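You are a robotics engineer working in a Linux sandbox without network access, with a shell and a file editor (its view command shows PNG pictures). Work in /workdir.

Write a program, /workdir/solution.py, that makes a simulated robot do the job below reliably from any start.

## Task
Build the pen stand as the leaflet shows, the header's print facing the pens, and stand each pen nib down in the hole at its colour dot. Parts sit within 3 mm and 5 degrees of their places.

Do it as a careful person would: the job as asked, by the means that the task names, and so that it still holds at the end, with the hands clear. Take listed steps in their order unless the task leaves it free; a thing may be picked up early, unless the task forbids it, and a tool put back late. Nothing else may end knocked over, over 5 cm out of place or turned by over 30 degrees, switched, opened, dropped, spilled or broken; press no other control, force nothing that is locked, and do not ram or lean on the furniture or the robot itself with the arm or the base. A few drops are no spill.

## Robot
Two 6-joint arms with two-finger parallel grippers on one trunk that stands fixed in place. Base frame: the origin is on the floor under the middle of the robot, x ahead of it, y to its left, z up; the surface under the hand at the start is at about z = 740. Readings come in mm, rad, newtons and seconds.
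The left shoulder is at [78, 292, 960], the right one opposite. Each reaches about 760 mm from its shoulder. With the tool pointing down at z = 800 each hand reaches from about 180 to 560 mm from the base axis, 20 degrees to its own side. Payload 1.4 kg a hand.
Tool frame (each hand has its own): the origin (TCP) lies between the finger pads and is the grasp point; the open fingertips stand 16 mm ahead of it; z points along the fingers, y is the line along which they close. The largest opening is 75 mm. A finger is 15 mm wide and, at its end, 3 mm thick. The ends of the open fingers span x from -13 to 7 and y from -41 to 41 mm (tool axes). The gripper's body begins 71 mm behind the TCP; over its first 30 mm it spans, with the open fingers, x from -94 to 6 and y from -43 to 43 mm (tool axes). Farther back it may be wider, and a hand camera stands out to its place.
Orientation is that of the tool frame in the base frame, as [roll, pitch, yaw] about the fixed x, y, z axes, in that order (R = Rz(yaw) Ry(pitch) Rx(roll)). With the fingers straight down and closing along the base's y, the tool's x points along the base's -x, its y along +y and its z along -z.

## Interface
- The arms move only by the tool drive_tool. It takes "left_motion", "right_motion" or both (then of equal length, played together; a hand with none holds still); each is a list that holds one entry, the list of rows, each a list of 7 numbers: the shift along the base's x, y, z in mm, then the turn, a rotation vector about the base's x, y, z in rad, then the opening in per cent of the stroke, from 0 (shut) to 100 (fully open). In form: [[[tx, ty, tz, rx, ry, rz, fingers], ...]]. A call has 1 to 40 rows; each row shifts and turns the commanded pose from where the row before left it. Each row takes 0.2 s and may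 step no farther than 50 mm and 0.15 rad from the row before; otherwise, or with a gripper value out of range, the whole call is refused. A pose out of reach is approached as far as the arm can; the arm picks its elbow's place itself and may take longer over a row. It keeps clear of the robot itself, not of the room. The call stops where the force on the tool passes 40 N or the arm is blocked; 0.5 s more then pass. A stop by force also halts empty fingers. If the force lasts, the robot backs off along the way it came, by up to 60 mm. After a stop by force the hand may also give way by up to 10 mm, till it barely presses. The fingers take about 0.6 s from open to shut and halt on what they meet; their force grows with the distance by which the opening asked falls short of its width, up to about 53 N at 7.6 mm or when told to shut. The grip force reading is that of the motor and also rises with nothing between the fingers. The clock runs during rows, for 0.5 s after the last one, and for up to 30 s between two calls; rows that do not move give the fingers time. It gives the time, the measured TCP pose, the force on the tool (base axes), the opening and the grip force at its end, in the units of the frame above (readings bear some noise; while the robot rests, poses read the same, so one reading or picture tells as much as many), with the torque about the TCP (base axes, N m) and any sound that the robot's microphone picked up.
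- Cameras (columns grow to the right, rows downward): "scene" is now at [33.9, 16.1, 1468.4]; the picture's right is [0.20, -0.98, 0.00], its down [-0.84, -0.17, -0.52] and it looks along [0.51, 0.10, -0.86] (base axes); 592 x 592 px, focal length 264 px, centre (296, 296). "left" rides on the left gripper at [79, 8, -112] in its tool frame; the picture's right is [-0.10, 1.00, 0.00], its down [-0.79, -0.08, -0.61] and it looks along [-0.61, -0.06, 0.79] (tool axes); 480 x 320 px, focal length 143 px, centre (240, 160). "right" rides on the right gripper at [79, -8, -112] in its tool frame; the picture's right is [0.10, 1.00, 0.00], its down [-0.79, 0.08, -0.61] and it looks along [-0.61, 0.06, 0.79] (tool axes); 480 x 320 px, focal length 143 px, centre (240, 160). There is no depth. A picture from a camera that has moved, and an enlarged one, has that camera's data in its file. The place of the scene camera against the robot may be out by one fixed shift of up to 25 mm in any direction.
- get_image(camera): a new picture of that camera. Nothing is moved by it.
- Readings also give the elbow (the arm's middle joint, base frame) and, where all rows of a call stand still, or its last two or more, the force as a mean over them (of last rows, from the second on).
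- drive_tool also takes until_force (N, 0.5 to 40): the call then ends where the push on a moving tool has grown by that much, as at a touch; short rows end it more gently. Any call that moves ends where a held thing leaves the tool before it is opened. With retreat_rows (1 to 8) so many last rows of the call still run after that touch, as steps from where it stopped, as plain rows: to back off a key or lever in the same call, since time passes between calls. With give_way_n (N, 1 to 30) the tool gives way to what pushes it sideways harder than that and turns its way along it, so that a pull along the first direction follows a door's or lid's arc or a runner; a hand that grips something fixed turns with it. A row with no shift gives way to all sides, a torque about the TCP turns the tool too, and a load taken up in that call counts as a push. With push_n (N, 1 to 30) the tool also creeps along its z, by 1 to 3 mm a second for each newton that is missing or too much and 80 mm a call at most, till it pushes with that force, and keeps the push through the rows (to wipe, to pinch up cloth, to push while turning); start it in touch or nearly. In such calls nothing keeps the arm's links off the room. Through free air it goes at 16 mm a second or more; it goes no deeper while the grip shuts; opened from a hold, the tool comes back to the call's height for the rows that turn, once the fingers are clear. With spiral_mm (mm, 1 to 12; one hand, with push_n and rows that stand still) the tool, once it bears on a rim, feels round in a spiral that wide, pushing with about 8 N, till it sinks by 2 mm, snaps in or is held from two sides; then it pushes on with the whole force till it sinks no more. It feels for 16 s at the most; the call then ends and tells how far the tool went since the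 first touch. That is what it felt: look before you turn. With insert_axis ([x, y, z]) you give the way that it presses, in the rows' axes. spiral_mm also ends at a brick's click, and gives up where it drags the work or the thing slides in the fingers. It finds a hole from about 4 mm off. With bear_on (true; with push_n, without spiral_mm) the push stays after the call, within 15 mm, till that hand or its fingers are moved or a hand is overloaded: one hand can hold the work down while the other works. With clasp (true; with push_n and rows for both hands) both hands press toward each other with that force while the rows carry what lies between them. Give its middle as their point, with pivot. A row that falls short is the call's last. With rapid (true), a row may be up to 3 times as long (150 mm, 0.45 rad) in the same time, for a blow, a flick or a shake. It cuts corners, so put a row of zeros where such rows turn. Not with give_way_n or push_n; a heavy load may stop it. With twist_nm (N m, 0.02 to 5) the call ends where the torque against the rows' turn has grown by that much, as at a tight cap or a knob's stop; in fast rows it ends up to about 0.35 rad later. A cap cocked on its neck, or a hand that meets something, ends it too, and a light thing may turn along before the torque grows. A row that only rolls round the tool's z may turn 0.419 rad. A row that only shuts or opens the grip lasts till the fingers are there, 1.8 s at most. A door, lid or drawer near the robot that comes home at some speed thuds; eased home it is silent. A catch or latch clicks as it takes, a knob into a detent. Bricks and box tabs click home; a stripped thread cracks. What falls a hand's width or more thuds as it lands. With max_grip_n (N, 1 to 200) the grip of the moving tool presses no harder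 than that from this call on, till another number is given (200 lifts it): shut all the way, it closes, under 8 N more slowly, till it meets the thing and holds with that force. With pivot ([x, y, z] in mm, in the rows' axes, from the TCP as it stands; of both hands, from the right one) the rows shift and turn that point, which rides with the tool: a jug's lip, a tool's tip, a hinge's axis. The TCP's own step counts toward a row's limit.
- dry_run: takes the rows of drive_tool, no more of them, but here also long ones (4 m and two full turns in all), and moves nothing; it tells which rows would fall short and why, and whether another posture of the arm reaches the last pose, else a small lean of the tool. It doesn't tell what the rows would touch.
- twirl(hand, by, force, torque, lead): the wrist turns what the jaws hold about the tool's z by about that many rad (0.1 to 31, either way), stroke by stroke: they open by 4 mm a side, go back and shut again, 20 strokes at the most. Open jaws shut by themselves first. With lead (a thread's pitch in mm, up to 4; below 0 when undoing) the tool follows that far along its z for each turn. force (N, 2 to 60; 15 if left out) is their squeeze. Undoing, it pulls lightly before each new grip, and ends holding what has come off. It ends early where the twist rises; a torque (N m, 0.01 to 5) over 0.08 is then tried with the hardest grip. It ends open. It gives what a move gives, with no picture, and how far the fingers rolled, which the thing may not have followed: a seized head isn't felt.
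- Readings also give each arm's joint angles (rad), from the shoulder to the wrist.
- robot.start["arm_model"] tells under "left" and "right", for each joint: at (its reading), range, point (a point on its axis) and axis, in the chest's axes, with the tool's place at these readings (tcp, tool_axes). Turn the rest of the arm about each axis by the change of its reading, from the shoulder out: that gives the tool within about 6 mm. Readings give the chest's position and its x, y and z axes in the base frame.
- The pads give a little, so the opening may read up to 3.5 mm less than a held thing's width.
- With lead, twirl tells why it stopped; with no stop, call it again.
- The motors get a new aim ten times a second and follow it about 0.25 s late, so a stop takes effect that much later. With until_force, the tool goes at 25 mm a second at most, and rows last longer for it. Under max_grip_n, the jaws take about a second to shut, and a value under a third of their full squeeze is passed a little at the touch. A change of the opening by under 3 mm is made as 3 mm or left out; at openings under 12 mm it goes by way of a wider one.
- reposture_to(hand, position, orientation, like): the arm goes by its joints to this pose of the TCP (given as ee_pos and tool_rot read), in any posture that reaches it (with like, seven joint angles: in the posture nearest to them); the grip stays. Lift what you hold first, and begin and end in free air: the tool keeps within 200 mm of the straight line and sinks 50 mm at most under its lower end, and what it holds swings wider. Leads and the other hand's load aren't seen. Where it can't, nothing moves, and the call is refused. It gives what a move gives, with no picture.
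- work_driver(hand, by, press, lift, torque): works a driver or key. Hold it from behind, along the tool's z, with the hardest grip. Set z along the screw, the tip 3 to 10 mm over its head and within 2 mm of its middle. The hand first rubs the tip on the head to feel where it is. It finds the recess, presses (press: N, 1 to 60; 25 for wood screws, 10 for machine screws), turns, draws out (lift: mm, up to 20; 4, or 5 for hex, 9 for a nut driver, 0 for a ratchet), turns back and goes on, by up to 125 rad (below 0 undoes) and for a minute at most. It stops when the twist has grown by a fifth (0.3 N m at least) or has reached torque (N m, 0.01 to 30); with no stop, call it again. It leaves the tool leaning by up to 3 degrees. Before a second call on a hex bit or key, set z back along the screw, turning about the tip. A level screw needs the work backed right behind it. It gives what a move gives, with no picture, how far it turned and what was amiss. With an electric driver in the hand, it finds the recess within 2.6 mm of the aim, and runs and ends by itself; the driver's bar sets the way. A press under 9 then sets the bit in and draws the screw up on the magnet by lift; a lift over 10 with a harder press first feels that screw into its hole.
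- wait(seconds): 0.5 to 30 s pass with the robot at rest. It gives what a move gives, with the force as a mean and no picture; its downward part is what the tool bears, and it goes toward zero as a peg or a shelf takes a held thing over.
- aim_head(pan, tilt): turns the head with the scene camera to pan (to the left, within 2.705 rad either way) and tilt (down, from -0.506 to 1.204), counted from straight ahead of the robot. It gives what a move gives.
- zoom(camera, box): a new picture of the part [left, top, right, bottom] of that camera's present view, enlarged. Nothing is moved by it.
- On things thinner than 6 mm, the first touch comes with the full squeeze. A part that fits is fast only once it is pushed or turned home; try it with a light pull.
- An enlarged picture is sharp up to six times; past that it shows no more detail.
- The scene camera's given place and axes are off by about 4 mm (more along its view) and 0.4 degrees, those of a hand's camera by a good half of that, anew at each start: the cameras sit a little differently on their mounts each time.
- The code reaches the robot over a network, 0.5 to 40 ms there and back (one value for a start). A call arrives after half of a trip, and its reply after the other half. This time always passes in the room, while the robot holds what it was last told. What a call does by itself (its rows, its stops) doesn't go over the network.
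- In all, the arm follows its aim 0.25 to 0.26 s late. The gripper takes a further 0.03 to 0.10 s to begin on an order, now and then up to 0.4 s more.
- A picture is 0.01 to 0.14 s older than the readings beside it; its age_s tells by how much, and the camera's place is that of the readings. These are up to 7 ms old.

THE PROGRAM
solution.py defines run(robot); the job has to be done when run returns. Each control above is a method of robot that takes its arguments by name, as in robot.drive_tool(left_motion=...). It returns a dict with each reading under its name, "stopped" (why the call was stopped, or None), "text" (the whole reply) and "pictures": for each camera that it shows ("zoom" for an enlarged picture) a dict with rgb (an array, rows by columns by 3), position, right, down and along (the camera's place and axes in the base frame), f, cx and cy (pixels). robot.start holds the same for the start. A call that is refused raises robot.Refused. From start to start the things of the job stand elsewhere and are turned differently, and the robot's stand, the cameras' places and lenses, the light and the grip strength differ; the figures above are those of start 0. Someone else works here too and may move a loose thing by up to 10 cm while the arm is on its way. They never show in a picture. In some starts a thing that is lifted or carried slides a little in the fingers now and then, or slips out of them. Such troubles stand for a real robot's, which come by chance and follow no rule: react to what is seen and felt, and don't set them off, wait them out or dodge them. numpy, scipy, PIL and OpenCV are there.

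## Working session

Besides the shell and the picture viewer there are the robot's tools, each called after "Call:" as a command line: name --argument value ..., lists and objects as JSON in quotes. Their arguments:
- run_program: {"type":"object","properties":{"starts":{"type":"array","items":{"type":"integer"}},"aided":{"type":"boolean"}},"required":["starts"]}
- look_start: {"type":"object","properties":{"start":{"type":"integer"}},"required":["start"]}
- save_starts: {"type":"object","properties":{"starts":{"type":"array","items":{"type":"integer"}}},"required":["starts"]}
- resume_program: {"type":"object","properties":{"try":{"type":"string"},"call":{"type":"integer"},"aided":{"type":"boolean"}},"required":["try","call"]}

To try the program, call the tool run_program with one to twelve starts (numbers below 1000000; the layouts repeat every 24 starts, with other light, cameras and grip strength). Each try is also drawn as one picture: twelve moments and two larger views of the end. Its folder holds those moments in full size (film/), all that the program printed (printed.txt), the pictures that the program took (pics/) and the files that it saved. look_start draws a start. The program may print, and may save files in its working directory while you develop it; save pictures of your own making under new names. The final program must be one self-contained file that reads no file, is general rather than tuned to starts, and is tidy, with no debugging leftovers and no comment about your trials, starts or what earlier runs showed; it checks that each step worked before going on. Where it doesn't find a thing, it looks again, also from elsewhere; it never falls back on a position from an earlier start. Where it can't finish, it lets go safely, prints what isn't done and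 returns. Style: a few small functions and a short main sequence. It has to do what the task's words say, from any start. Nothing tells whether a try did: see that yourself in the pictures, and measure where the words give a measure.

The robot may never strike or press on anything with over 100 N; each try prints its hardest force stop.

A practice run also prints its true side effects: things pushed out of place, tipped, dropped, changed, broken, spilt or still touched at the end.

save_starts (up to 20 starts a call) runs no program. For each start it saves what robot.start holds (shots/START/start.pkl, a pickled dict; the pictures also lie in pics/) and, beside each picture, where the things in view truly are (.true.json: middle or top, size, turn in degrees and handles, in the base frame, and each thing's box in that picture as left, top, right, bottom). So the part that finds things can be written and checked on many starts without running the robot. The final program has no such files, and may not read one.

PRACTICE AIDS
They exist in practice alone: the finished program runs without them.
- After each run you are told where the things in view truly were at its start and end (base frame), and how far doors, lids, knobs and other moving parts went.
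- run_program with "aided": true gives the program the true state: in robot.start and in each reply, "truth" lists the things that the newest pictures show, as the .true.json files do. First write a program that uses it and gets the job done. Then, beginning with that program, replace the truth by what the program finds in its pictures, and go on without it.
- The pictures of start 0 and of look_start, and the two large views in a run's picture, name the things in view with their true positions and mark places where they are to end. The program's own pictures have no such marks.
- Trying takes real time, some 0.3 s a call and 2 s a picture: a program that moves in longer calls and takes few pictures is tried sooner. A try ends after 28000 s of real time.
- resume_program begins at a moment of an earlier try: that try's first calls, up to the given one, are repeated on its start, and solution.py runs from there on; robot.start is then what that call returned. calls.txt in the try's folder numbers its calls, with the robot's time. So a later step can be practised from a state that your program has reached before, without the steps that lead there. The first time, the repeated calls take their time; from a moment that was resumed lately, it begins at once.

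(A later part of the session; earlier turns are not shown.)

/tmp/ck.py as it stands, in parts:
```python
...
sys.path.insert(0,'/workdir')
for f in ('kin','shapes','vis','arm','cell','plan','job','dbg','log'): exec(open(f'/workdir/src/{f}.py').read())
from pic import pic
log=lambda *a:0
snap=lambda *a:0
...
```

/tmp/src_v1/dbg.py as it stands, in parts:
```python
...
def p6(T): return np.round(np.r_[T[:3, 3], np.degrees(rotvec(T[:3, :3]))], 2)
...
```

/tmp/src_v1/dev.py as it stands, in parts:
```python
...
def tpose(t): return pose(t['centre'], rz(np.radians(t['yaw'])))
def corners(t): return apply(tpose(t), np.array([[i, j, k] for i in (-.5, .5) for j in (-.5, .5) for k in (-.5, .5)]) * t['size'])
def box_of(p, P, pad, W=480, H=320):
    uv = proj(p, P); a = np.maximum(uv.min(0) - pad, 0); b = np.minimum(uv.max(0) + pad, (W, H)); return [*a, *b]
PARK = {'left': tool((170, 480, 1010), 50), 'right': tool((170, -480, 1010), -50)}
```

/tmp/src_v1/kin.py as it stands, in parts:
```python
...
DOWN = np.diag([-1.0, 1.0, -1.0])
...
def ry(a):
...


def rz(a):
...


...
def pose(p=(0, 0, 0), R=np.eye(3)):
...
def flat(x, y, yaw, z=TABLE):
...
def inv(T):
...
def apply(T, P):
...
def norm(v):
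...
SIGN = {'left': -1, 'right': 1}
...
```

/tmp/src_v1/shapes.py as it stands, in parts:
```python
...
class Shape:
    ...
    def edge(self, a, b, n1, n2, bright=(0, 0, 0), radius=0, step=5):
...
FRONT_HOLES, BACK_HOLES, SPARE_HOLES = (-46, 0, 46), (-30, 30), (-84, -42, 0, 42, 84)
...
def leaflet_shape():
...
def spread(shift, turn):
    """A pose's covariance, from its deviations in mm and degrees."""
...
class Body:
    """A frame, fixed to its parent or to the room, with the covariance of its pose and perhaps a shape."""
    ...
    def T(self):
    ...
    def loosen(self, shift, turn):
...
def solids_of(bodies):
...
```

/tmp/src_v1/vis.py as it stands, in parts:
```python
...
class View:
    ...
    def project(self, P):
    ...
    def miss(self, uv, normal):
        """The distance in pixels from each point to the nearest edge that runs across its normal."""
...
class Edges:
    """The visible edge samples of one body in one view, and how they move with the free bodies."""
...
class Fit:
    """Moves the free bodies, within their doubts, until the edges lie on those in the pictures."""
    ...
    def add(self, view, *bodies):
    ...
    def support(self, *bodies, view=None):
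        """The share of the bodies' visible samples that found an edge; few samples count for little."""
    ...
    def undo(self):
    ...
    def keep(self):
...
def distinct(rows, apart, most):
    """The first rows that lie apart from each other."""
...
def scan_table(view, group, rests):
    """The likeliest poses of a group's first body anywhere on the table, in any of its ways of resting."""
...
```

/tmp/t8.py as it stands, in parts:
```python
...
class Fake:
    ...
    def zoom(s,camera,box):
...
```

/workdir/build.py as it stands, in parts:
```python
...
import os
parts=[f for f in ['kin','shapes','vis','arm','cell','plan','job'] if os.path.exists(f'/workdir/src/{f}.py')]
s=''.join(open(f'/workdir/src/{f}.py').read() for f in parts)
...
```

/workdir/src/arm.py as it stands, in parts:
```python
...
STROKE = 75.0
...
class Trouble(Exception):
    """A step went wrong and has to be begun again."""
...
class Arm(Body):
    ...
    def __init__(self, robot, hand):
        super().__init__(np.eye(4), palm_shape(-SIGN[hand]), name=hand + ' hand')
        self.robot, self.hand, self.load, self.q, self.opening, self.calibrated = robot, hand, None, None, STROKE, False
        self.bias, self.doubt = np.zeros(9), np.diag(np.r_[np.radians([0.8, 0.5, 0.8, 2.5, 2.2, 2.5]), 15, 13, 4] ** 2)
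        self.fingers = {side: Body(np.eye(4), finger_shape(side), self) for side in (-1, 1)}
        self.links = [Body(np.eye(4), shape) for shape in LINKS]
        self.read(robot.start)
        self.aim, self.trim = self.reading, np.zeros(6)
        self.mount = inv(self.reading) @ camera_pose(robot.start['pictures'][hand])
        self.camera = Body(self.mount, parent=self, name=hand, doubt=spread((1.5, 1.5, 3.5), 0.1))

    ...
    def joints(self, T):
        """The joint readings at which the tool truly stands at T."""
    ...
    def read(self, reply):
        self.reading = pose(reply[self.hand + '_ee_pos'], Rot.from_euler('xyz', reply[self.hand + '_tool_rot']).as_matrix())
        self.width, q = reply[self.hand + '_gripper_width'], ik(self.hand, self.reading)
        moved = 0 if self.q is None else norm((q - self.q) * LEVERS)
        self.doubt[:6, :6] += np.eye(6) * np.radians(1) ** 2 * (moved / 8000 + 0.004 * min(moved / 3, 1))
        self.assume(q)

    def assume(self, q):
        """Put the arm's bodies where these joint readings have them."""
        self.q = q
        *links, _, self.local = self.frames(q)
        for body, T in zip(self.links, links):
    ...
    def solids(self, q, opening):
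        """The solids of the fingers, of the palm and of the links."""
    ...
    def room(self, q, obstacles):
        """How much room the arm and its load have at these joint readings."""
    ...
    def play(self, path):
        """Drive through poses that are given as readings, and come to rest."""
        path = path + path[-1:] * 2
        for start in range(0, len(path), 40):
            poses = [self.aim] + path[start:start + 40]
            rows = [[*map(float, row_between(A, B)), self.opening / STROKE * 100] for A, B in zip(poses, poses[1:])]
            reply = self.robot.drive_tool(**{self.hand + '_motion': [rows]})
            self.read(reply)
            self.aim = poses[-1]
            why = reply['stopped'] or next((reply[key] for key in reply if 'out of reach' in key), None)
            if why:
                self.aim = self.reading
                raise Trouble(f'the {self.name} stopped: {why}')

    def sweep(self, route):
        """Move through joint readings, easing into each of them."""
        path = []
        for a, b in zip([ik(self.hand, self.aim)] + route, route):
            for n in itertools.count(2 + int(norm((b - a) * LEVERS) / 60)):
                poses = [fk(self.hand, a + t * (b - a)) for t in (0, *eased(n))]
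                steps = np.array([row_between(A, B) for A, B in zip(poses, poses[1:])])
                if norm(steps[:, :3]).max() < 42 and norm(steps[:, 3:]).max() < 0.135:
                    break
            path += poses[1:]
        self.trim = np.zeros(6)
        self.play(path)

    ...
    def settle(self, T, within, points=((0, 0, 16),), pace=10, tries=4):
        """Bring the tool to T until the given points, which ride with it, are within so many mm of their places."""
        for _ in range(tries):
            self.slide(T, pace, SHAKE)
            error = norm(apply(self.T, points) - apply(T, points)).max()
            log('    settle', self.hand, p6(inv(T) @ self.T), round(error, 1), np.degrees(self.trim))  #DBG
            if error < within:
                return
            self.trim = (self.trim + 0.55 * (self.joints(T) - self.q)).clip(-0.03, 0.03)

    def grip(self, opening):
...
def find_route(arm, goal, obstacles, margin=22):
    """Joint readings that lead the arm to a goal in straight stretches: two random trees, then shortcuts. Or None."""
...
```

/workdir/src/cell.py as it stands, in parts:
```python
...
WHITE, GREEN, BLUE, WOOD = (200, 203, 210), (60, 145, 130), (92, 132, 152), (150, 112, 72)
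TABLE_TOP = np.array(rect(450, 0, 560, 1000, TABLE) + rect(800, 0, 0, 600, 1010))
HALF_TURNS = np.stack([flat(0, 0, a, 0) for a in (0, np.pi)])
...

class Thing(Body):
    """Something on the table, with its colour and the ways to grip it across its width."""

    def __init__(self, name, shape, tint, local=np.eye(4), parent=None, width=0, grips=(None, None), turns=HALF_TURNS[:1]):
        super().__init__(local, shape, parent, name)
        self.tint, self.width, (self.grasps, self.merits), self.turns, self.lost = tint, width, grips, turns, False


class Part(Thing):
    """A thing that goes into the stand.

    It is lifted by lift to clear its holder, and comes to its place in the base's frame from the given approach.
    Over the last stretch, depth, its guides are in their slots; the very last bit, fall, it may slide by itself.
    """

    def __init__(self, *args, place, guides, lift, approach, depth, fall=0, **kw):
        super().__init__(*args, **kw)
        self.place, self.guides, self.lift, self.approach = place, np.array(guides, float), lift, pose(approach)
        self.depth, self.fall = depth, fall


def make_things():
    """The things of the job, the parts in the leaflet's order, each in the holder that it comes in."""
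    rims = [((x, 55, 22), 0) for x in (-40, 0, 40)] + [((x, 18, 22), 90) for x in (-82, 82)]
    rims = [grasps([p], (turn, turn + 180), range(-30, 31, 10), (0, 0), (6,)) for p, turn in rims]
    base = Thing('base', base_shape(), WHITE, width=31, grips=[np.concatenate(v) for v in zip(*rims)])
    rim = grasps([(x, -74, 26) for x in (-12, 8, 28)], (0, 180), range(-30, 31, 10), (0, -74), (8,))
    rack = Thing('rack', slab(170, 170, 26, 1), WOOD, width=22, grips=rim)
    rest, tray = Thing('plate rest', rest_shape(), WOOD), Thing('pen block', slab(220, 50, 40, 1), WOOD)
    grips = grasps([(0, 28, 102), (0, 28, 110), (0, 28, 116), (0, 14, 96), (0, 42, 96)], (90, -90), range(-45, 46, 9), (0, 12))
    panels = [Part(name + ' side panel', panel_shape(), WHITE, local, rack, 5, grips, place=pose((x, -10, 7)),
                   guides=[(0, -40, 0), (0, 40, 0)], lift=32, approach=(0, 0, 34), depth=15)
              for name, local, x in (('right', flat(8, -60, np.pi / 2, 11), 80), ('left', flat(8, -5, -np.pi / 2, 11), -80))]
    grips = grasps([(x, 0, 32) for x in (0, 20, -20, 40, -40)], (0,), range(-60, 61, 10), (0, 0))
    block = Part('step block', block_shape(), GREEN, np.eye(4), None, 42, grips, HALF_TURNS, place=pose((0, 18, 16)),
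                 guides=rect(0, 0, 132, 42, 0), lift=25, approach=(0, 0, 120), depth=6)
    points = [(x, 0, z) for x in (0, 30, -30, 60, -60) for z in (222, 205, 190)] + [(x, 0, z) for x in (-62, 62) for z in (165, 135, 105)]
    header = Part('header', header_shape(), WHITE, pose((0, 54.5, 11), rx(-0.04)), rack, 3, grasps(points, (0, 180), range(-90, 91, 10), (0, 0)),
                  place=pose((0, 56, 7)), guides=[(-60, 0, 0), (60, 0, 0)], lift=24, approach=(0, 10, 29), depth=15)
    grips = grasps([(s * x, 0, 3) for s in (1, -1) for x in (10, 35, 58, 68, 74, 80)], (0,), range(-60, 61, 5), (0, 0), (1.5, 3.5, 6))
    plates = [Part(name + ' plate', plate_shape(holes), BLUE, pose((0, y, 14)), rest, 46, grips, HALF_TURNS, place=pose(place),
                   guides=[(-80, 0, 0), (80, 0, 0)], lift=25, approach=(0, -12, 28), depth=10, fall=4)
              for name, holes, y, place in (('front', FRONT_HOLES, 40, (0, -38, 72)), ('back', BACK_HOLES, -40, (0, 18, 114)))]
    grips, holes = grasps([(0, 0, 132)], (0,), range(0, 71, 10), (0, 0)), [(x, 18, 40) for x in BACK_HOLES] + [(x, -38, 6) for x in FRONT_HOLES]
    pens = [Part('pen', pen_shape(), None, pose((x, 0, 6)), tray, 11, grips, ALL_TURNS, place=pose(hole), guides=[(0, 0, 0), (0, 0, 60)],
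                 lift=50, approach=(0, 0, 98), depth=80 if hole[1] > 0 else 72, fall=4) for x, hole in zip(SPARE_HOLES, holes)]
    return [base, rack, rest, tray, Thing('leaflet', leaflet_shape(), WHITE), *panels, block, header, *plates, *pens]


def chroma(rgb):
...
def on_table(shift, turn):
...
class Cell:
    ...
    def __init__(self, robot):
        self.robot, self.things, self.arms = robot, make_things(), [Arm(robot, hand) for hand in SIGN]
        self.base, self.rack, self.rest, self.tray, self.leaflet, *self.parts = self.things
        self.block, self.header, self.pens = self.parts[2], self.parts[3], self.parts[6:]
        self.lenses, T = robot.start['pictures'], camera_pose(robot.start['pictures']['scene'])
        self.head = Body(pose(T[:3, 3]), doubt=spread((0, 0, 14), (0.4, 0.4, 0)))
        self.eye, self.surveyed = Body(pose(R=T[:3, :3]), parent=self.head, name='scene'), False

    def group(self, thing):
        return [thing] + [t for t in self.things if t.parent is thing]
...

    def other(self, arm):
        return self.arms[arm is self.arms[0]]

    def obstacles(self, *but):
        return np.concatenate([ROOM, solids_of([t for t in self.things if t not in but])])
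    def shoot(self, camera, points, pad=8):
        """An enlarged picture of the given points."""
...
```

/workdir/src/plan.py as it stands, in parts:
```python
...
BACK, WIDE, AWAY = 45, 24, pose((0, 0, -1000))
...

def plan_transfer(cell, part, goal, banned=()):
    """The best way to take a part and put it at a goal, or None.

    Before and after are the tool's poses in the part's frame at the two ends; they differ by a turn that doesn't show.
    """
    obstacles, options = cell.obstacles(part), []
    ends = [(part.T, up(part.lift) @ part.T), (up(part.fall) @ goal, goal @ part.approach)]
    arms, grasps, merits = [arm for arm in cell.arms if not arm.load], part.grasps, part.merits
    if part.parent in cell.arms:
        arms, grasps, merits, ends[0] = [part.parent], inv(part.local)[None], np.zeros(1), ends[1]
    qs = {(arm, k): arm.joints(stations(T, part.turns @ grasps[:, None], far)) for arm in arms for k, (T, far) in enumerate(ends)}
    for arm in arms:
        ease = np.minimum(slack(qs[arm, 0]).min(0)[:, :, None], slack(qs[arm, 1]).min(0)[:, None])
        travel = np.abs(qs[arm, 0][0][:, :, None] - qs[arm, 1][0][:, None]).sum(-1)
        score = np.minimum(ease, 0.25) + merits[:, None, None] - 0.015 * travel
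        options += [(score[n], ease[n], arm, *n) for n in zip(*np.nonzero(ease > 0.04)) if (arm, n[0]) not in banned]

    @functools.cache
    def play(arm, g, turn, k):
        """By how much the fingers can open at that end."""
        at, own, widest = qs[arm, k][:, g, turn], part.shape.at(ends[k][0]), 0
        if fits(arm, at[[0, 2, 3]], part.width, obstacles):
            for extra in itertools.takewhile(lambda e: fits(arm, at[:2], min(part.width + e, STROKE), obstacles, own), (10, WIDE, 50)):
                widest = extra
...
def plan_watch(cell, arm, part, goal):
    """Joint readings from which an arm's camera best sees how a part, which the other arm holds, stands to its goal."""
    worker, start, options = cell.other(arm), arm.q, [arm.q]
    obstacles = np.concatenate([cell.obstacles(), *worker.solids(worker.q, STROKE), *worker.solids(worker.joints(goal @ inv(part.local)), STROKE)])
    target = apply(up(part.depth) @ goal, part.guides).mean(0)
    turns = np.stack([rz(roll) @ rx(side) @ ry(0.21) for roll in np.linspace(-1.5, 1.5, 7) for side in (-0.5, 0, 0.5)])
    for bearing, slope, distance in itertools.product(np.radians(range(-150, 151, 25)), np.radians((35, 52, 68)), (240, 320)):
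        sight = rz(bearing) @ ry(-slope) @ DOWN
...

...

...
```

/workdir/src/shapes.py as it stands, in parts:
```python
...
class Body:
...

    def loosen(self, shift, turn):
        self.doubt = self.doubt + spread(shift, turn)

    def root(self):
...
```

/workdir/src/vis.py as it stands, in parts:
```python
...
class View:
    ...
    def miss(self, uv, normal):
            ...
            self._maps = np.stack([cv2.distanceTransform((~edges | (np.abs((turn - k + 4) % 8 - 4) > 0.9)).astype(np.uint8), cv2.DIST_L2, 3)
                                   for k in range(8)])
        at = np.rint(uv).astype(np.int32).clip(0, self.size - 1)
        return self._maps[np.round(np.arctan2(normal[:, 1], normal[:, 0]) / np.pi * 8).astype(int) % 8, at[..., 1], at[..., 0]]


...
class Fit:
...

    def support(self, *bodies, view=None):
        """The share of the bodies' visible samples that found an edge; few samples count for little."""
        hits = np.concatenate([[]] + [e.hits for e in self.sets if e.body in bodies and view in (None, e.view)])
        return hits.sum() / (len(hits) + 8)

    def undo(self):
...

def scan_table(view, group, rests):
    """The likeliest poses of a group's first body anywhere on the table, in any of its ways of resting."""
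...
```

View /workdir/runs/015_start23/film.png

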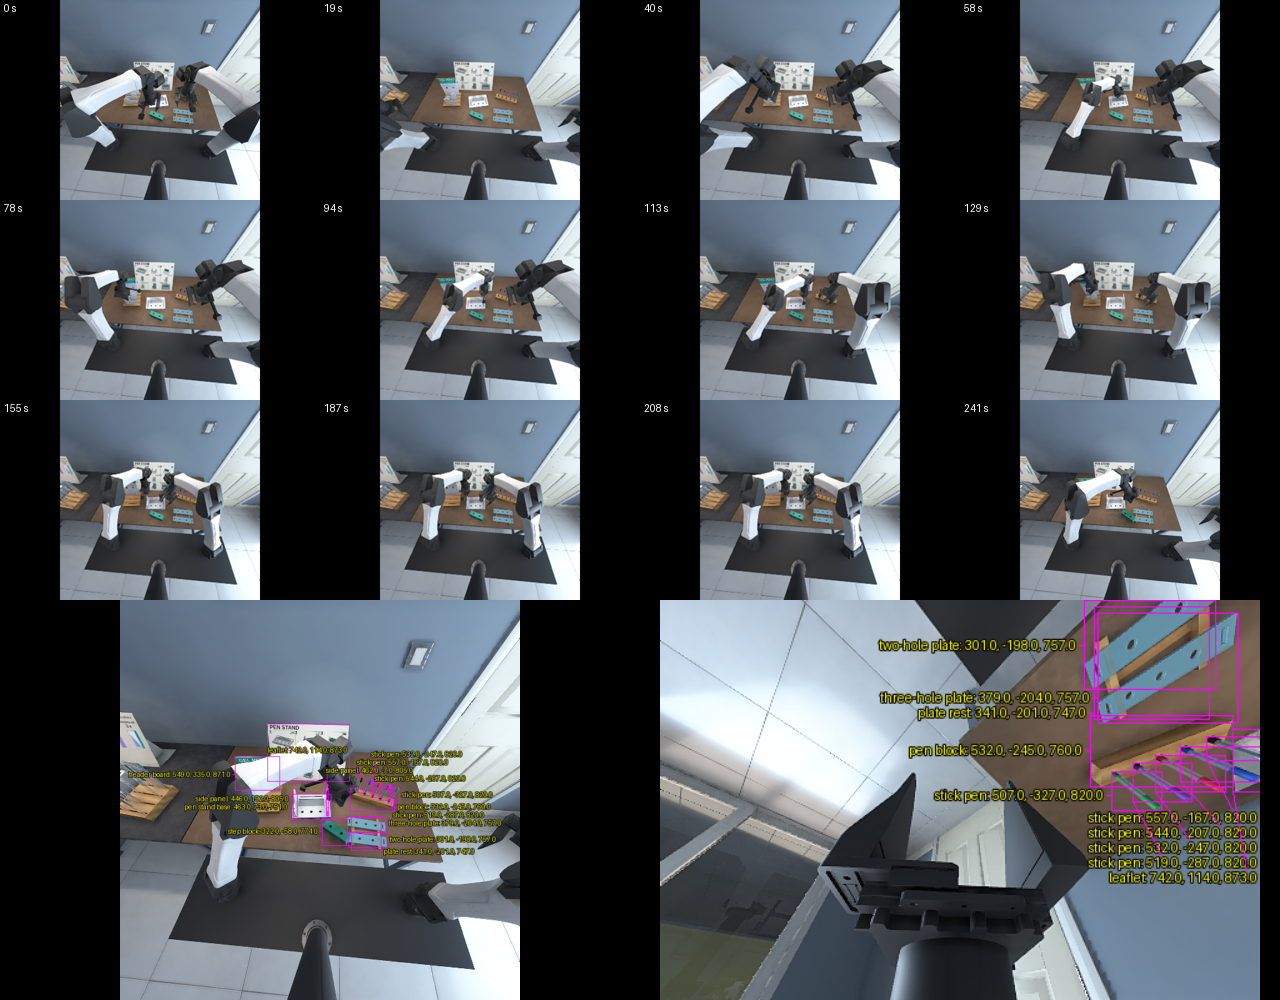

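```bash
cd /workdir && grep -v "settle\|layout\|no plan" runs/017_start29/log.txt | grep -n -A60 "look 10[45]" | cut -c1-330 | head -90
```

```text
318:  look 104 base:32/95/90 rightside:39/82/77 leftsidep:75/77/73 stepblock:11/71/87 header:0/74/89 frontplat:22/88/86 backplate:38/92/93 pen:0/51/74 pen:0/70/87 pen:0/46/75 z 2.2
319-SEATED pen [-0.21  0.01 -0.54  0.66 -0.3  -0.  ]
320-CHECKPOINT 539 t 861.0
321-PICK pen right 0.51 [  0.     0.   132.    99.37 129.5  -17.52] (61, 61)
322-   route right 2 22 23 25
323:  look 105 penblock:92/92 pen:81/80 pen:66/76 z 3.5
324-  look 106 penblock:90/91 pen:70/82 pen:46/84 z 1.5
325-   at grasp [-0.7   0.59 -1.14  0.18 -0.23  0.  ]
326-   width pen 9.5
327-  look 107 pen:72/74 z 0.9
328-   in hand [ 0.81 -0.64  0.26 -0.24  0.32  0.09] 9.5
329-   route right 3 22 15 25
330-   watch 10 [np.float64(0.312), np.float64(0.344), np.float64(0.363)] True
331-  look 108 base:94/56/80 rightside:85/54/67 leftsidep:85/50/67 stepblock:84/45/77 header:51/67/91 frontplat:93/50/84 backplate:89/46/81 pen:20/60/71 pen:83/9/83 pen:20/34/71 pen:75/45/59 z 5.9
332-   part off 98.0 [-1.42 -2.2  -0.14  2.01 -1.33  0.25] in hand [-1.21  7.48  0.48  0.75  0.76 -0.28]
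333-  look 109 base:94/56/81 rightside:88/54/76 leftsidep:80/48/67 stepblock:85/44/81 header:68/71/94 frontplat:92/51/86 backplate:90/40/86 pen:35/53/61 pen:79/7/79 pen:20/28/77 pen:79/27/53 z 2.1
334-   part off 76 [-0.41 -0.04  3.67 -0.08  0.13 -0.16] in hand [-1.14  7.71  0.41  0.69  0.65 -0.26]
335-  look 110 base:94/54/81 rightside:88/52/85 leftsidep:79/48/62 stepblock:85/44/81 header:74/68/94 frontplat:93/51/85 backplate:90/38/82 pen:33/54/63 pen:77/8/76 pen:11/33/75 pen:70/29/54 z 1.8
336-   part off 76 [ 0.11  0.21 -0.22 -0.1   0.19 -0.11] in hand [-0.56  7.42  0.13  0.54  0.32 -0.21]
337-    lower (0, 0, 0) [ 0.74  1.42  0.53 -0.41 -0.02  0.04] -0.7
338-    lower (0, 0, 0) [ 0.18  3.14  0.24 -0.64  0.    0.14] -0.3
339-    lower (0, 0, 0) [ 0.54  3.46  0.02 -0.75  0.01  0.3 ] -0.2
340-  look 111 base:43/53/87 rightside:77/41/79 leftsidep:76/67/38 stepblock:42/34/75 header:58/81/75 frontplat:77/51/76 backplate:67/79/90 pen:0/56/66 pen:20/16/0 pen:0/18/50 pen:62/42/61 z 2.9
341-   part off 0 [-1.49 -6.06  0.58 -0.58  0.35  0.09] in hand [-0.42  7.51  0.07  0.47  0.29 -0.19]
342-  look 112 base:94/52/79 rightside:91/45/74 leftsidep:78/50/59 stepblock:85/36/83 header:65/76/48 frontplat:81/55/83 backplate:90/34/82 pen:23/58/79 pen:21/19/18 pen:20/29/71 pen:54/53/40 z 5.5
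343-   part off 76 [-0.58 -4.98  1.76 -0.41  0.08  0.1 ] in hand [ 0.3  10.55  1.06 -0.17  0.37  0.04]
344-  look 113 base:94/54/81 rightside:91/45/76 leftsidep:75/45/76 stepblock:85/33/73 header:65/73/48 frontplat:85/51/78 backplate:90/27/80 pen:27/55/79 pen:27/19/8 pen:20/26/77 pen:65/40/48 z 3.4
345-   part off 76 [-0.21 -0.75  2.32 -0.14  0.17  0.08] in hand [ 0.22 10.29  1.13 -0.35  0.43  0.11]
346-  look 114 base:94/56/81 rightside:90/45/78 leftsidep:78/48/76 stepblock:83/28/81 header:63/72/68 frontplat:87/51/80 backplate:91/29/79 pen:37/59/78 pen:18/22/15 pen:20/30/77 pen:59/36/51 z 3.2
347-   part off 76 [ 0.98  0.74  1.16  0.08 -0.06 -0.33] in hand [ 0.22 10.12  1.21 -0.46  0.39  0.16]
348-  look 115 base:94/56/79 rightside:89/47/79 leftsidep:78/46/75 stepblock:83/28/83 header:62/73/68 frontplat:86/53/82 backplate:92/30/82 pen:31/64/78 pen:33/21/5 pen:20/34/77 pen:60/38/49 z 1.7
349-   part off 76 [-0.45  0.38  0.03 -0.08 -0.04  0.08] in hand [ 0.23 10.09  1.34 -0.5   0.38  0.17]
350-    lower (0, 0, 0) [-1.84  0.48 -5.91  0.33 -0.52  0.09] 6.2
351-    lower (0, 1.5, 0) [-2.25  1.19 -6.03  0.48 -0.53 -0.13] 6.4
352-    lower (0, -1.5, 0) [-2.91 -1.73 -5.66  0.33 -0.42  0.08] 6.3
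353-    lower (1.5, 0, 0) [-1.78 -0.91 -5.96  0.35 -0.37 -0.13] 6.2
354-    lower (-1.5, 0, 0) [-4.41 -1.35 -5.09  0.48 -0.35  0.12] 6.3
355-  look 116 base:94/61/79 rightside:82/43/79 leftsidep:83/50/71 stepblock:83/14/83 header:64/69/65 frontplat:87/53/84 backplate:91/28/80 pen:35/37/50 pen:21/21/13 pen:20/20/74 pen:64/39/52 z 1.8
356-   part off 76 [-1.96  0.12  2.62 -0.04  0.23  0.24] in hand [ 0.43  9.97  2.1  -0.61  0.15  0.21]
357-  look 117 base:94/62/79 rightside:82/49/80 leftsidep:84/46/63 stepblock:83/11/79 header:63/69/66 frontplat:89/54/87 backplate:91/29/82 pen:33/39/62 pen:22/21/13 pen:20/21/77 pen:56/39/59 z 1.6
358-   part off 76 [-0.46  0.01  2.67 -0.07  0.11  0.  ] in hand [ 0.66 10.07  1.99 -0.58  0.03  0.19]
359-  look 118 base:94/60/79 rightside:86/50/86 leftsidep:84/46/75 stepblock:83/11/83 header:64/70/67 frontplat:88/55/85 backplate:91/28/82 pen:28/43/57 pen:27/23/7 pen:20/21/80 pen:59/35/56 z 1.6
360-   part off 76 [ 0.07  0.62 -0.12  0.04 -0.06 -0.21] in hand [ 0.84 10.    2.12 -0.6   0.06  0.19]
361-    lower (0, 0, 0) [-1.97 -0.28 -5.53  0.36 -0.5  -0.1 ] 5.9
362-    lower (0, 1.5, 0) [-1.78  1.95 -5.39  0.38 -0.48 -0.1 ] 5.7
363-    lower (0, -1.5, 0) [-2.61 -1.44 -5.14  0.26 -0.47  0.22] 5.7
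364-    lower (1.5, 0, 0) [-0.79 -0.14 -5.81  0.41 -0.62 -0.09] 5.7
365-    lower (-1.5, 0, 0) [-4.2  -0.06 -4.85  0.15 -0.24 -0.01] 6.0
366-  look 119 base:94/58/79 rightside:78/41/76 leftsidep:79/49/71 stepblock:85/14/81 header:64/69/68 frontplat:93/62/88 backplate:91/31/81 pen:44/65/52 pen:43/14/13 pen:20/15/72 pen:60/37/52 z 2.0
367-   part off 76 [-1.09  0.67  2.1   0.14  0.02  0.25] in hand [ 1.15  9.98  3.33 -0.59  0.05  0.17]
368-TROUBLE the pen does not go in call 630
369-   route left 1 30 60 60
370-   route right 3 30 25 2
371-   review base 985 0.86
372-   review rack 180 0.96
373-   review plate rest 207 0.9
374-   review pen block 295 0.93
375-   review leaflet 124 0.58
376-CHECKPOINT 636 t 1032.0
377-PICK pen right 0.56 [   2.64    9.58  135.63 -172.69   22.63   30.4 ] (35, 35)
378-  look 120 pen:28/40 z 3.5
379-   in hand [ 2.02  9.94  3.06 -0.63 -0.3   0.17] 9.5
380-   route right 3 22 6 25
381-   watch 9 [np.float64(0.306), np.float64(0.338), np.float64(0.352)] False
382-   route left 1 22 60 42
383-  look 121 base:94/91/87 rightside:86/84/45 leftsidep:84/82/67 stepblock:83/68/82 header:65/76/73 frontplat:93/79/81 backplate:93/88/81 pen:74/61/58 pen:66/64/0 pen:25/0/69 pen:67/38/57 z 3.9
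```

```bash
cd /workdir && grep -v "settle\|layout\|no plan" runs/017_start31/log.txt | tail -42 | cut -c1-250; cat runs/017_start35/log.txt | head -12
```

```text
  look 49 rack:18/0 header:83/65 z 1.7
TROUBLE the rack is not where it was call 234
   route left 2 30 17 60
   route right 2 30 23 60
   review base 647 0.95
   review plate rest 455 0.86
   review pen block 711 0.92
   review leaflet 120 0.45
find rack [0.97 0.63 0.62 0.49] [513.79 276.26 740.     0.     0.   -63.16]
find rack [0.88 0.33] [513.83 276.14 740.     0.     0.   -63.17]
CHECKPOINT 240 t 382.2
PICK header left 0.25 [ 30.   0. 222.   0. 120.   0.] (53, 53)
   route left 3 22 60 25
  look 50 rack:94/0 header:76/77 z 0.8
  look 51 rack:18/0 header:83/69 z 1.4
TROUBLE the rack is not where it was call 247
   route left 3 30 16 60
   review base 647 0.95
   review plate rest 455 0.86
   review pen block 711 0.92
   review leaflet 120 0.47
find rack [0.97 0.67 0.63 0.63] [513.76 276.27 740.     0.     0.   -63.16]
find rack [0.88 0.33] [513.83 276.16 740.     0.     0.   -63.16]
CHECKPOINT 252 t 404.8
PICK header left 0.25 [ 30.   0. 222.   0. 120.   0.] (53, 53)
   route left 2 22 60 25
  look 52 rack:94/0 header:75/74 z 0.5
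  look 53 rack:18/0 header:84/73 z 1.4
TROUBLE the rack is not where it was call 259
   route left 2 30 16 60
   review base 647 0.95
   review plate rest 455 0.86
   review pen block 711 0.92
   review leaflet 120 0.47
find rack [0.96 0.71 0.6  0.57] [513.78 276.29 740.     0.     0.   -63.16]
find rack [0.88 0.31] [513.83 276.16 740.     0.     0.   -63.16]
CHECKPOINT 264 t 427.2
PICK header left 0.25 [ 30.   0. 222.   0. 120.   0.] (53, 53)
   route left 2 22 60 25
  look 54 rack:94/0 header:77/76 z 0.5
  look 55 rack:18/0 header:83/69 z 1.3
TROUBLE the rack is not where it was call 272
   route left 1 30 60 59
   route right 1 30 60 59
find base [0.88 0.87 0.65 0.42] [371.92  74.38 740.     0.     0.   -21.12]
find base [0.96 0.71] [370.88  74.08 740.     0.    -0.   -21.21]
find rack [0.94 0.52 0.52 0.5 ] [344.04 362.9  740.     0.     0.   -89.02]
find rack [0.85 0.29] [347.85 365.29 740.    -0.     0.   -89.  ]
find plate rest [0.81 0.78 0.42 0.41] [ 307.1  -180.82  740.      0.     -0.    -94.84]
find plate rest [0.78 0.74] [ 307.49 -180.37  740.      0.     -0.    -94.85]
find pen block [0.78 0.78 0.78 0.77] [ 495.37 -200.88  740.      0.      0.    -78.28]
find pen block [0.83 0.83] [ 488.42 -214.26  740.      0.     -0.    102.2 ]
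find leaflet [0.7  0.62 0.62 0.55] [ 408.7  -419.23  740.     -0.      0.   -179.95]
find leaflet [0.38 0.04] [ 408.29 -420.44  740.      0.     -0.    179.98]
```

```bash
cd /workdir && cp -r src /tmp/src_v2 && cat > /tmp/t1.py <<'E'
def run(robot):
    r = robot.zoom(camera='scene', box=[100,100,300,300])
    print(list(r.keys()))
    print(r['text'][:600])
    r = robot.aim_head(pan=0.1, tilt=1.0)
    print(list(r.keys()), list(r['pictures']))
    print({k:v for k,v in r['pictures']['scene'].items() if k!='rgb'} if 'scene' in r['pictures'] else None)
E
cp /tmp/t1.py solution.py; cat pic.py
```

```text
import sys,os,re
# pic.py run callnumber -> file of that zoom call
def pic(run,n):
    d='/workdir/runs/'+run
    z=[int(l.split()[0]) for l in open(d+'/calls.txt') if l.split()[-1]=='zoom']
    fs=sorted((f for f in os.listdir(d+'/pics') if f.endswith('zoom.png')),key=lambda f:int(f.split('_')[0]))
    return d+'/pics/'+fs[len(fs)-len(z)+z.index(n)]
if __name__=='__main__':
    import cv2,numpy as np
    ims=[cv2.imread(pic(*(lambda r,n:(r,int(n)))(*a.split(':')))) for a in sys.argv[1:]]
    cv2.imwrite('/tmp/a.jpg',np.hstack([cv2.resize(i,(i.shape[1]*592//i.shape[0],592)) for i in ims]))
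```

Call:
run_program --starts '[0]'

```text
start 0: the program ran to its end; ended at 1 s after 2 calls; force stops 0; side effects: none; picture: runs/018_start0/film.png
truly, at the start (base frame, mm): pen stand base middle [452.0, 101.0, 751.0], turned -83.0 degrees; side panel middle [326.0, 426.0, 809.0], turned -6.0 degrees; side panel middle [380.0, 418.0, 809.0], turned 174.0 degrees; header board middle [446.0, 420.0, 871.0], turned -96.0 degrees; step block middle [299.0, 158.0, 763.0], turned -114.0 degrees; three-hole plate middle [345.0, -119.0, 757.0], turned -96.0 degrees; two-hole plate middle [265.0, -111.0, 757.0], turned -96.0 degrees; stick pen middle [522.0, -119.0, 820.0], turned -113.0 degrees; stick pen middle [506.0, -158.0, 820.0], turned -113.0 degrees; stick pen middle [490.0, -196.0, 820.0], turned -113.0 degrees; stick pen middle [473.0, -235.0, 820.0], turned -113.0 degrees; stick pen middle [457.0, -274.0, 820.0], turned -113.0 degrees; slotted block middle [386.0, 427.0, 753.0], turned -96.0 degrees; plate rest middle [305.0, -115.0, 747.0], turned -96.0 degrees; pen block middle [490.0, -195.0, 760.0], turned -113.0 degrees
truly, at the end (base frame, mm): pen stand base middle [452.0, 101.0, 751.0], turned -83.0 degrees; side panel middle [326.0, 426.0, 809.0], turned -6.0 degrees; side panel middle [380.0, 418.0, 809.0], turned 174.0 degrees; header board middle [446.0, 420.0, 871.0], turned -96.0 degrees; step block middle [299.0, 158.0, 763.0], turned -114.0 degrees; three-hole plate middle [345.0, -119.0, 757.0], turned -96.0 degrees; two-hole plate middle [265.0, -111.0, 757.0], turned -96.0 degrees; stick pen middle [522.0, -119.0, 820.0], turned -113.0 degrees; stick pen middle [506.0, -158.0, 820.0], turned -113.0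 degrees; stick pen middle [490.0, -196.0, 820.0], turned -113.0 degrees; stick pen middle [473.0, -235.0, 820.0], turned -113.0 degrees; stick pen middle [457.0, -274.0, 820.0], turned -113.0 degrees; slotted block middle [386.0, 427.0, 753.0], turned -96.0 degrees; plate rest middle [305.0, -115.0, 747.0], turned -96.0 degrees; pen block middle [490.0, -195.0, 760.0], turned -113.0 degrees
['stopped', 'text', '2.96 times; it has an f, cx and cy of its own', 'pictures']
2.96 times; it has an f, cx and cy of its own
['stopped', 'text', 'time', 'left_ee_pos', 'left_tool_rot', 'left_wrist_force', 'left_ft_torque', 'left_gripper_width', 'left_finger_force', 'left_joint angles', 'left_elbow', 'right_ee_pos', 'right_tool_rot', 'right_wrist_force', 'right_ft_torque', 'right_gripper_width', 'right_finger_force', 'right_joint angles', 'right_elbow', 'chest position', 'chest axes', 'head pan, tilt', 'pictures'] []
None
```

```bash
cd /workdir && cat > /tmp/ed.py <<'E'
import re
def sub(f, *pairs):
    p=f'/workdir/src/{f}.py'; s=open(p).read()
    for a,b in zip(pairs[::2],pairs[1::2]):
        assert s.count(a)==1,(f,s.count(a),a)
        s=s.replace(a,b)
    open(p,'w').write(s)
def cut(f, start, end, new):
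    p=f'/workdir/src/{f}.py'; s=open(p).read()
    i=s.index(start); j=s.index(end,i) if end else len(s)
    open(p,'w').write(s[:i]+new+s[j:])
E
cat > /tmp/e1.py <<'E'
exec(open('/tmp/ed.py').read())
sub('shapes','''    def loosen(self, shift, turn):
        self.doubt = self.doubt + spread(shift, turn)
''','''    def loosen(self, shift, turn, frame=np.eye(4)):
        """Add to the doubt, along and about the axes of a frame that is given in the body's own."""
        R = frame[:3, :3]
        A = np.block([[R, np.cross(frame[:3, 3], R.T).T], [0 * R, R]])
        self.doubt = self.doubt + A @ spread(shift, turn) @ A.T
''')
sub('vis','''    def support(self, *bodies, view=None):
        """The share of the bodies' visible samples that found an edge; few samples count for little."""
        hits = np.concatenate([[]] + [e.hits for e in self.sets if e.body in bodies and view in (None, e.view)])
        return hits.sum() / (len(hits) + 8)
''','''    def support(self, *bodies, view=None, unseen=0):
        """The share of the bodies' visible samples that found an edge. With few samples it tends to the value for unseen."""
        hits = np.concatenate([[]] + [e.hits for e in self.sets if e.body in bodies and view in (None, e.view)])
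        return (hits.sum() + 8 * unseen) / (len(hits) + 8)
''')
cut('vis','def scan_table',None,'''def scan_table(view, group, rests, yaws):
    """The likeliest poses of a group's first body anywhere on the table, in any of its ways of resting."""
    body, found, rng = group[0], [], np.random.default_rng(0)
    shifts = np.stack(np.meshgrid(*[np.arange(-135, 136, 9)] * 2, [0]), -1).reshape(-1, 3)
    for (k, rest), yaw, x, y in itertools.product(enumerate(rests), np.radians(yaws), (290, 560), (-410, -137, 137, 410)):
        body.local = flat(x, y, yaw) @ rest
        sets = [Edges(view, b, group) for b in group]
        P, normal = np.vstack([e.P for e in sets]), np.vstack([e.normal for e in sets])
        some = rng.permutation(len(P))[:70]
        if len(some) > 10:
            cost = np.minimum(view.miss(view.project(P[some] + shifts[:, None]), normal[some]) / (view.f / 90), 1).mean(1)
            found += [(cost[i], x + shifts[i, 0], y + shifts[i, 1], 80 * np.cos(yaw), 80 * np.sin(yaw), 99 * k) for i in np.argsort(cost)[:4]]
    return [flat(x, y, np.arctan2(s, c)) @ rests[round(k / 99)] for x, y, c, s, k in distinct(np.array(sorted(found))[:, 1:], 22, 12)]
''')
sub('arm','''        self.aim, self.trim = self.reading, np.zeros(6)
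''','''        self.aim, self.trim, self.gain = self.reading, np.zeros(6), 0.85
''','''        self.robot, self.hand, self.load, self.q, self.opening, self.calibrated = robot, hand, None, None, STROKE, False
''','''        self.robot, self.hand, self.q, self.opening, self.calibrated = robot, hand, None, STROKE, False
        self.other = self.load = self.plan = None
''','''        self.assume(q)

    def assume(''','''        self.assume(q)

    def stir(self, scale):
        self.doubt[:6, :6] += np.eye(6) * np.radians(0.04 * scale) ** 2

    def assume(''','''            self.read(reply)
''','''            self.read(reply)
            self.other.read(reply)
''','''        self.trim = np.zeros(6)
        self.play(path)''','''        self.trim, self.gain = np.zeros(6), 0.85
        self.play(path)''','''            if error < within:
                return
            self.trim = (self.trim + 0.55 * (self.joints(T) - self.q)).clip(-0.03, 0.03)
''','''            if error < within:
                return
            self.trim, self.gain = (self.trim + self.gain * (self.joints(T) - self.q)).clip(-0.03, 0.03), max(0.55 * self.gain, 0.3)
''')
E
python3 /tmp/e1.py
```

```text
(no output)
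```

```bash
cd /workdir && cat > /tmp/e2.py <<'E'
exec(open('/tmp/ed.py').read())
sub('vis','''                                   for k in range(8)])
''','''                                   for k in range(8)])
            self._maps[:, [0, -1]] = self._maps[:, :, [0, -1]] = 99
''')
cut('cell','class Thing(Body)','def make_things','''class Thing(Body):
    """Something on the table, with its colour and the ways to grip it across its width."""

    def __init__(self, name, shape, tint, local=np.eye(4), parent=None, width=0, grips=(None, None), turns=HALF_TURNS[:1]):
        super().__init__(local, shape, parent, name)
        self.tint, self.width, (self.grasps, self.merits), self.turns = tint, width, grips, turns
        self.lost, self.yaws = False, np.arange(0, 360, 7.5)

    def stir(self, scale):
        """Allow for what it may have moved since it was last seen."""
        if isinstance(self.parent, Arm):
            self.loosen(*scale * np.array([(1, 0.1, 1), (0.1, 0.5, 0.1)]), inv(self.local))
        elif self.parent:
            self.loosen(0.1 * scale, np.multiply(self.wobble, scale))
        else:
            self.loosen(*scale * np.array([(0.5, 0.5, 0.03), (0.02, 0.02, 0.2)]), pose(R=self.T[:3, :3].T))


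class Part(Thing):
    """A thing that goes into the stand.

    It is lifted by lift to clear its holder, and comes to its place in the base's frame from the given approach.
    Over the last stretch, depth, its guides are in their slots; the very last bit, fall, it may slide by itself.
    """

    def __init__(self, *args, place, guides, lift, approach, depth, fall=0, wobble=0.03):
        super().__init__(*args)
        self.place, self.guides, self.lift, self.approach = place, np.array(guides, float), lift, pose(approach)
        self.depth, self.fall, self.wobble, self.origin = depth, fall, wobble, None


''')
sub('cell',"approach=(0, 10, 29), depth=15)","approach=(0, 10, 29), depth=15, wobble=(0.25, 0.03, 0.03))",
"[(x, 18, 40) for x in BACK_HOLES] + [(x, -38, 6) for x in FRONT_HOLES]","[(x, 18, 44) for x in BACK_HOLES] + [(x, -38, 4) for x in FRONT_HOLES]",
"depth=80 if hole[1] > 0 else 72, fall=4) for x, hole in zip(SPARE_HOLES, holes)]","depth=75, fall=4, wobble=(0.25, 0.25, 0)) for x, hole in zip(SPARE_HOLES, holes)]",
'''    return [base, rack, rest, tray, Thing('leaflet', leaflet_shape(), WHITE), *panels''','''    leaflet = Thing('leaflet', leaflet_shape(), WHITE)
    leaflet.yaws = np.arange(-135, -45, 2)
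    return [base, rack, rest, tray, leaflet, *panels''',
'''        self.eye, self.surveyed = Body(pose(R=T[:3, :3]), parent=self.head, name='scene'), False
''','''        self.eye, self.surveyed = Body(pose(R=T[:3, :3]), parent=self.head, name='scene'), False
        self.arms[0].other, self.arms[1].other = self.arms[::-1]
''','''    def other(self, arm):
        return self.arms[arm is self.arms[0]]

''','')
cut('cell','\n\ndef corners',None,'')
sub('plan','cell.other(arm)','arm.other','goal, banned=()):','goal):',' if (arm, n[0]) not in banned]',']')
open('/workdir/src/see.py','w').write('''

# ---------------------------------------------------------------- moving about and looking

PARKED, LOOKOUT = (170, 480, 1010, 0.87, 0), (290, 200, 1060, -0.2, 0.25)


def posture(arm, x, y, z, yaw, tilt):
    """Joint readings for a pose that is given for the left side."""
    side = -SIGN[arm.hand]
    return arm.joints(pose((x, side * y, z), rz(side * yaw) @ ry(-tilt) @ DOWN))


def go(cell, arm, q, margin=22, polite=False):
    """Take an arm to joint readings by a free way. The other arm makes room if it has to."""
    beside = np.concatenate([*arm.other.solids(arm.other.q, arm.other.width)])
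    obstacles = np.concatenate([cell.obstacles(arm.load), beside])
    for least in (margin, margin / 2)[:1 + polite] if arm.room(q, beside) > 25 else ():
        route = find_route(arm, q, obstacles, least)
        log('   route', arm.hand, route and len(route), least, round(arm.room(arm.q, obstacles)), round(arm.room(q, obstacles)))  #DBG
        if route:
            return arm.sweep(route)
    if polite:
        raise Trouble(f'the {arm.name} finds no free way')
    park(cell, arm.other)
    go(cell, arm, q, margin, polite=True)


def park(cell, *arms):
    """Take arms out of the scene camera's view of the table."""
    for arm in arms:
        if np.abs(posture(arm, *PARKED) - arm.q).max() > 0.1:
            go(cell, arm, posture(arm, *PARKED), 30, polite=True)


def corners(*bodies):
    return solids_of(bodies)[:, :16].reshape(-1, 3)


def likeness(view, thing, scene):
    """How well the picture's colour at a thing agrees with the thing's own, from 0 to 1."""
    colour = view.colour(apply(thing.T, np.vstack([s.spots for s in thing.shape.solids])), scene, thing)
    return np.exp(-(norm(chroma(colour) - chroma(thing.tint)) / 0.14) ** 2)


def best_pose(cell, thing, view, poses):
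    """Try a thing, with what it holds, in each of the poses, and leave it in the one that fits the picture best."""
    group, scene, ranked = cell.group(thing), cell.scene(), []
    for thing.local in poses:
        thing.doubt = on_table(7, 4)
        fit = Fit([view.camera.parent, thing], scene).add(view, *group)
        colour = np.mean([likeness(view, t, scene) for t in group if t.tint is not None])
        ranked.append((fit.support(*group) * (0.4 + 0.6 * colour), len(ranked), thing.local))
        fit.undo()
    score, _, thing.local = max(ranked)
    log('find', thing.name, view.camera.name, np.round(sorted(r[0] for r in ranked)[::-1][:4], 2), p6(thing.T))  #DBG
    return score


def find(cell, thing):
    """Search the whole table for a thing: with the scene camera, then with the camera of each free hand."""
    for arm in [None] + [arm for arm in cell.arms if not arm.load]:
        thing.local, camera = AWAY, arm.camera if arm else cell.eye
        park(cell, *cell.arms)
        if arm:
            go(cell, arm, posture(arm, *LOOKOUT), 45)
        table = cell.shoot(camera, TABLE_TOP)
        if best_pose(cell, thing, table, scan_table(table, cell.group(thing), [np.eye(4)], thing.yaws)) > 0.45:
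            if best_pose(cell, thing, cell.shoot(camera, corners(*cell.group(thing))), thing.local @ HALF_TURNS) > 0.45:
                thing.lost, thing.doubt = False, on_table(15 if arm else 7, 4)
                return park(cell, *cell.arms)
    thing.local = AWAY
    raise Trouble(f'the {thing.name} is not to be seen')


def survey(cell):
    """Find everything, and set the scene camera right by the things' known sizes and the level table."""
    holders = [thing for thing in cell.things if thing.parent is None]
    for thing in holders:
        find(cell, thing)
    holders.remove(cell.leaflet)
    for part in cell.parts:
        if part.parent:
            part.doubt = spread((1, 1, 0.2), np.multiply(part.wobble, 5) + (0, 0, 0.5))
    fit = Fit([cell.head, *holders, *(part for part in cell.parts if part.parent)], cell.things)
    for thing in holders:
        view = cell.shoot(cell.eye, corners(*cell.group(thing)))
        for member in cell.group(thing):
            fit.add(view, member)
    fit.keep()
    log('survey', p6(cell.head.T), np.round([fit.support(t) for t in cell.things], 2))  #DBG
    cell.head.doubt, cell.rack.home, cell.surveyed = spread(0, 0), cell.rack.T, True


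def calibrate(cell, arm):
    """Find how a hand's camera sits against the fingers, and how far the arm's readings are out."""
    go(cell, arm, posture(arm, *LOOKOUT), 45)
    fingers = list(arm.fingers.values())
    view = cell.shoot(arm.camera, np.vstack([apply(f.T, f.shape.samples[:, :3]) for f in fingers]))
    fit = Fit([arm.camera], []).add(view, *fingers)
    snap(cell, fit); log('mount', p6(inv(arm.mount) @ arm.camera.local))  #DBG
    fit.keep()
    things = [t for t in cell.things if t not in (cell.block, cell.leaflet)]
    fit = Fit([arm], cell.scene()).add(cell.shoot(arm.camera, corners(*things, cell.leaflet)), *things)
    snap(cell, fit)  #DBG
    if fit.support(*things) < 0.55:
        fit.undo()
        raise Trouble(f'the camera of the {arm.name} does not show the table as expected')
    fit.keep()
    arm.calibrated = True
    log('bias', arm.hand, np.degrees(arm.bias[:6]), arm.bias[6:])  #DBG


def measure(cell, arms, *groups, around=None):
    """Measure groups of things, and with them the arms, in new pictures from the scene camera and the hands' cameras.

    What doesn't agree is searched for more widely, and a view that still doesn't is left out. The first of each group has to show.
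    """
    def fit_to(views):
        fit = Fit([*arms, *things], cell.scene())
        for group, view in itertools.product(groups, views):
            fit.add(view, *group)
        snap(cell, fit)  #DBG
        return fit, [view for view in views if fit.support(*things, view=view, unseen=0.8) > 0.62]

    things = [thing for group in groups for thing in group]
    views = [cell.shoot(camera, corners(*things) if around is None else around) for camera in [cell.eye] + [arm.camera for arm in arms]]
    for body in (*arms, *things):
        body.stir(1)
    fit, good = fit_to(views)
    suspects = [t for t in things if fit.support(t, unseen=0.8) < 0.52] + [arm for arm, view in zip(arms, views[1:]) if view not in good]
    if suspects:
        log('   SUSPECTS', [b.name for b in suspects])  #DBG
        fit.undo()
        for body in suspects:
            body.stir(7)
        fit, good = fit_to(views)
    if 0 < len(good) < len(views):
        log('   DROPPED', [v.camera.name for v in views if v not in good])  #DBG
        fit.undo()
        fit, good = fit_to(good)
    missing = [group[0] for group in groups if fit.support(group[0]) < 0.3 or not good]
    if missing:
        fit.undo()
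        raise Trouble(f'the {missing[0].name} is not where it was')
    fit.keep()
    return fit


def review(cell):
    """See that the things are where they are thought to be, and search for those that are not."""
    for thing in cell.things:
        if thing.parent is None and thing is not cell.leaflet:
            try:
                measure(cell, [], cell.group(thing))
            except Trouble:
                find(cell, thing)
                measure(cell, [], cell.group(thing))
''')
E
python3 /tmp/e2.py; sed -i "s/'plan','job'\]/'plan','see','job']/" build.py; sed -i "s/'plan','job'/'plan','see','job'/" /tmp/ck.py; cat /tmp/off.py; cat src/dev.py | head -30
```

```text
import sys
for f in ('kin','shapes','vis','arm','cell','plan','dbg'): exec(open(f'/workdir/src/{f}.py').read())
log=lambda *a:0
class Fake:
    def __init__(s,st): s.start=pickle.load(open(f'/workdir/shots/{st}/start.pkl','rb'))
LEAF=pickle.load(open('/workdir/leaf.pkl','rb')) if __import__('os').path.exists('/workdir/leaf.pkl') else None
def world(st):
    c=Cell(Fake(st))
    for th,n in ((c.base,'stand base'),(c.rack,'slotted'),(c.rest,'plate rest'),(c.tray,'pen block'),(c.block,'step block')): th.local=true_pose(st,n)
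    if LEAF: c.leaflet.local=LEAF[st]
    c.rack.home=c.rack.T
    return c
def gs(G): return '(%d,%d,%d t%d)'%(*G[:3,3],np.degrees(np.arccos(-G[2,2])))
import pickle, time
class Dev:
    def __init__(s, robot):
        s.r = robot; s.last = robot.start; s.cmd = {h: s.read(h) for h in SIGN}; s.grip = {h: 100 for h in SIGN}; s.data = []
    def read(s, h): return pose(s.last[h + '_ee_pos'], Rot.from_euler('xyz', s.last[h + '_tool_rot']).as_matrix())
    def q(s, h): return np.delete(s.last[h + '_joint angles'], 2)
    def rows(s, h, path):
        out = []; A = s.cmd[h]
        for B in path:
            out.append([*map(float, B[:3, 3] - A[:3, 3]), *map(float, rotvec(B[:3, :3] @ A[:3, :3].T)), s.grip[h]]); A = B
        s.cmd[h] = A
        return out
    def play(s, h, path, **k):
        for i in range(0, len(path), 40):
            s.last = s.r.drive_tool(**{h + '_motion': [s.rows(h, path[i:i + 40])]}, **k)
            if s.last['stopped']: print('STOP', s.last['stopped'])
            for key in s.last:
                if 'reach' in key: print(key, s.last[key])
        return s.last
    def line(s, h, T, step=30, still=0, **k):
        A = s.cmd[h]; d = T[:3, 3] - A[:3, 3]; w = rotvec(T[:3, :3] @ A[:3, :3].T)
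        n = int(max(np.linalg.norm(d) / step, np.linalg.norm(w) / 0.12)) + 1
        return s.play(h, [pose(A[:3, 3] + d * t, expm(w * t) @ A[:3, :3]) for t in np.arange(1, n + 1) / n] + [T] * still, **k)
    def joint(s, h, T, **k):
        a, b = ik(h, s.cmd[h]), ik(h, T)
        assert margin(b) > 0, b
        for n in range(1, 200):
            P = [fk(h, a + (b - a) * t) for t in np.arange(n + 1) / n]
            if all(np.linalg.norm(u[:3, 3] - v[:3, 3]) < 40 and np.linalg.norm(rotvec(u[:3, :3] @ v[:3, :3].T)) < .13 for u, v in zip(P, P[1:])): break
        return s.play(h, P[1:], **k)
```

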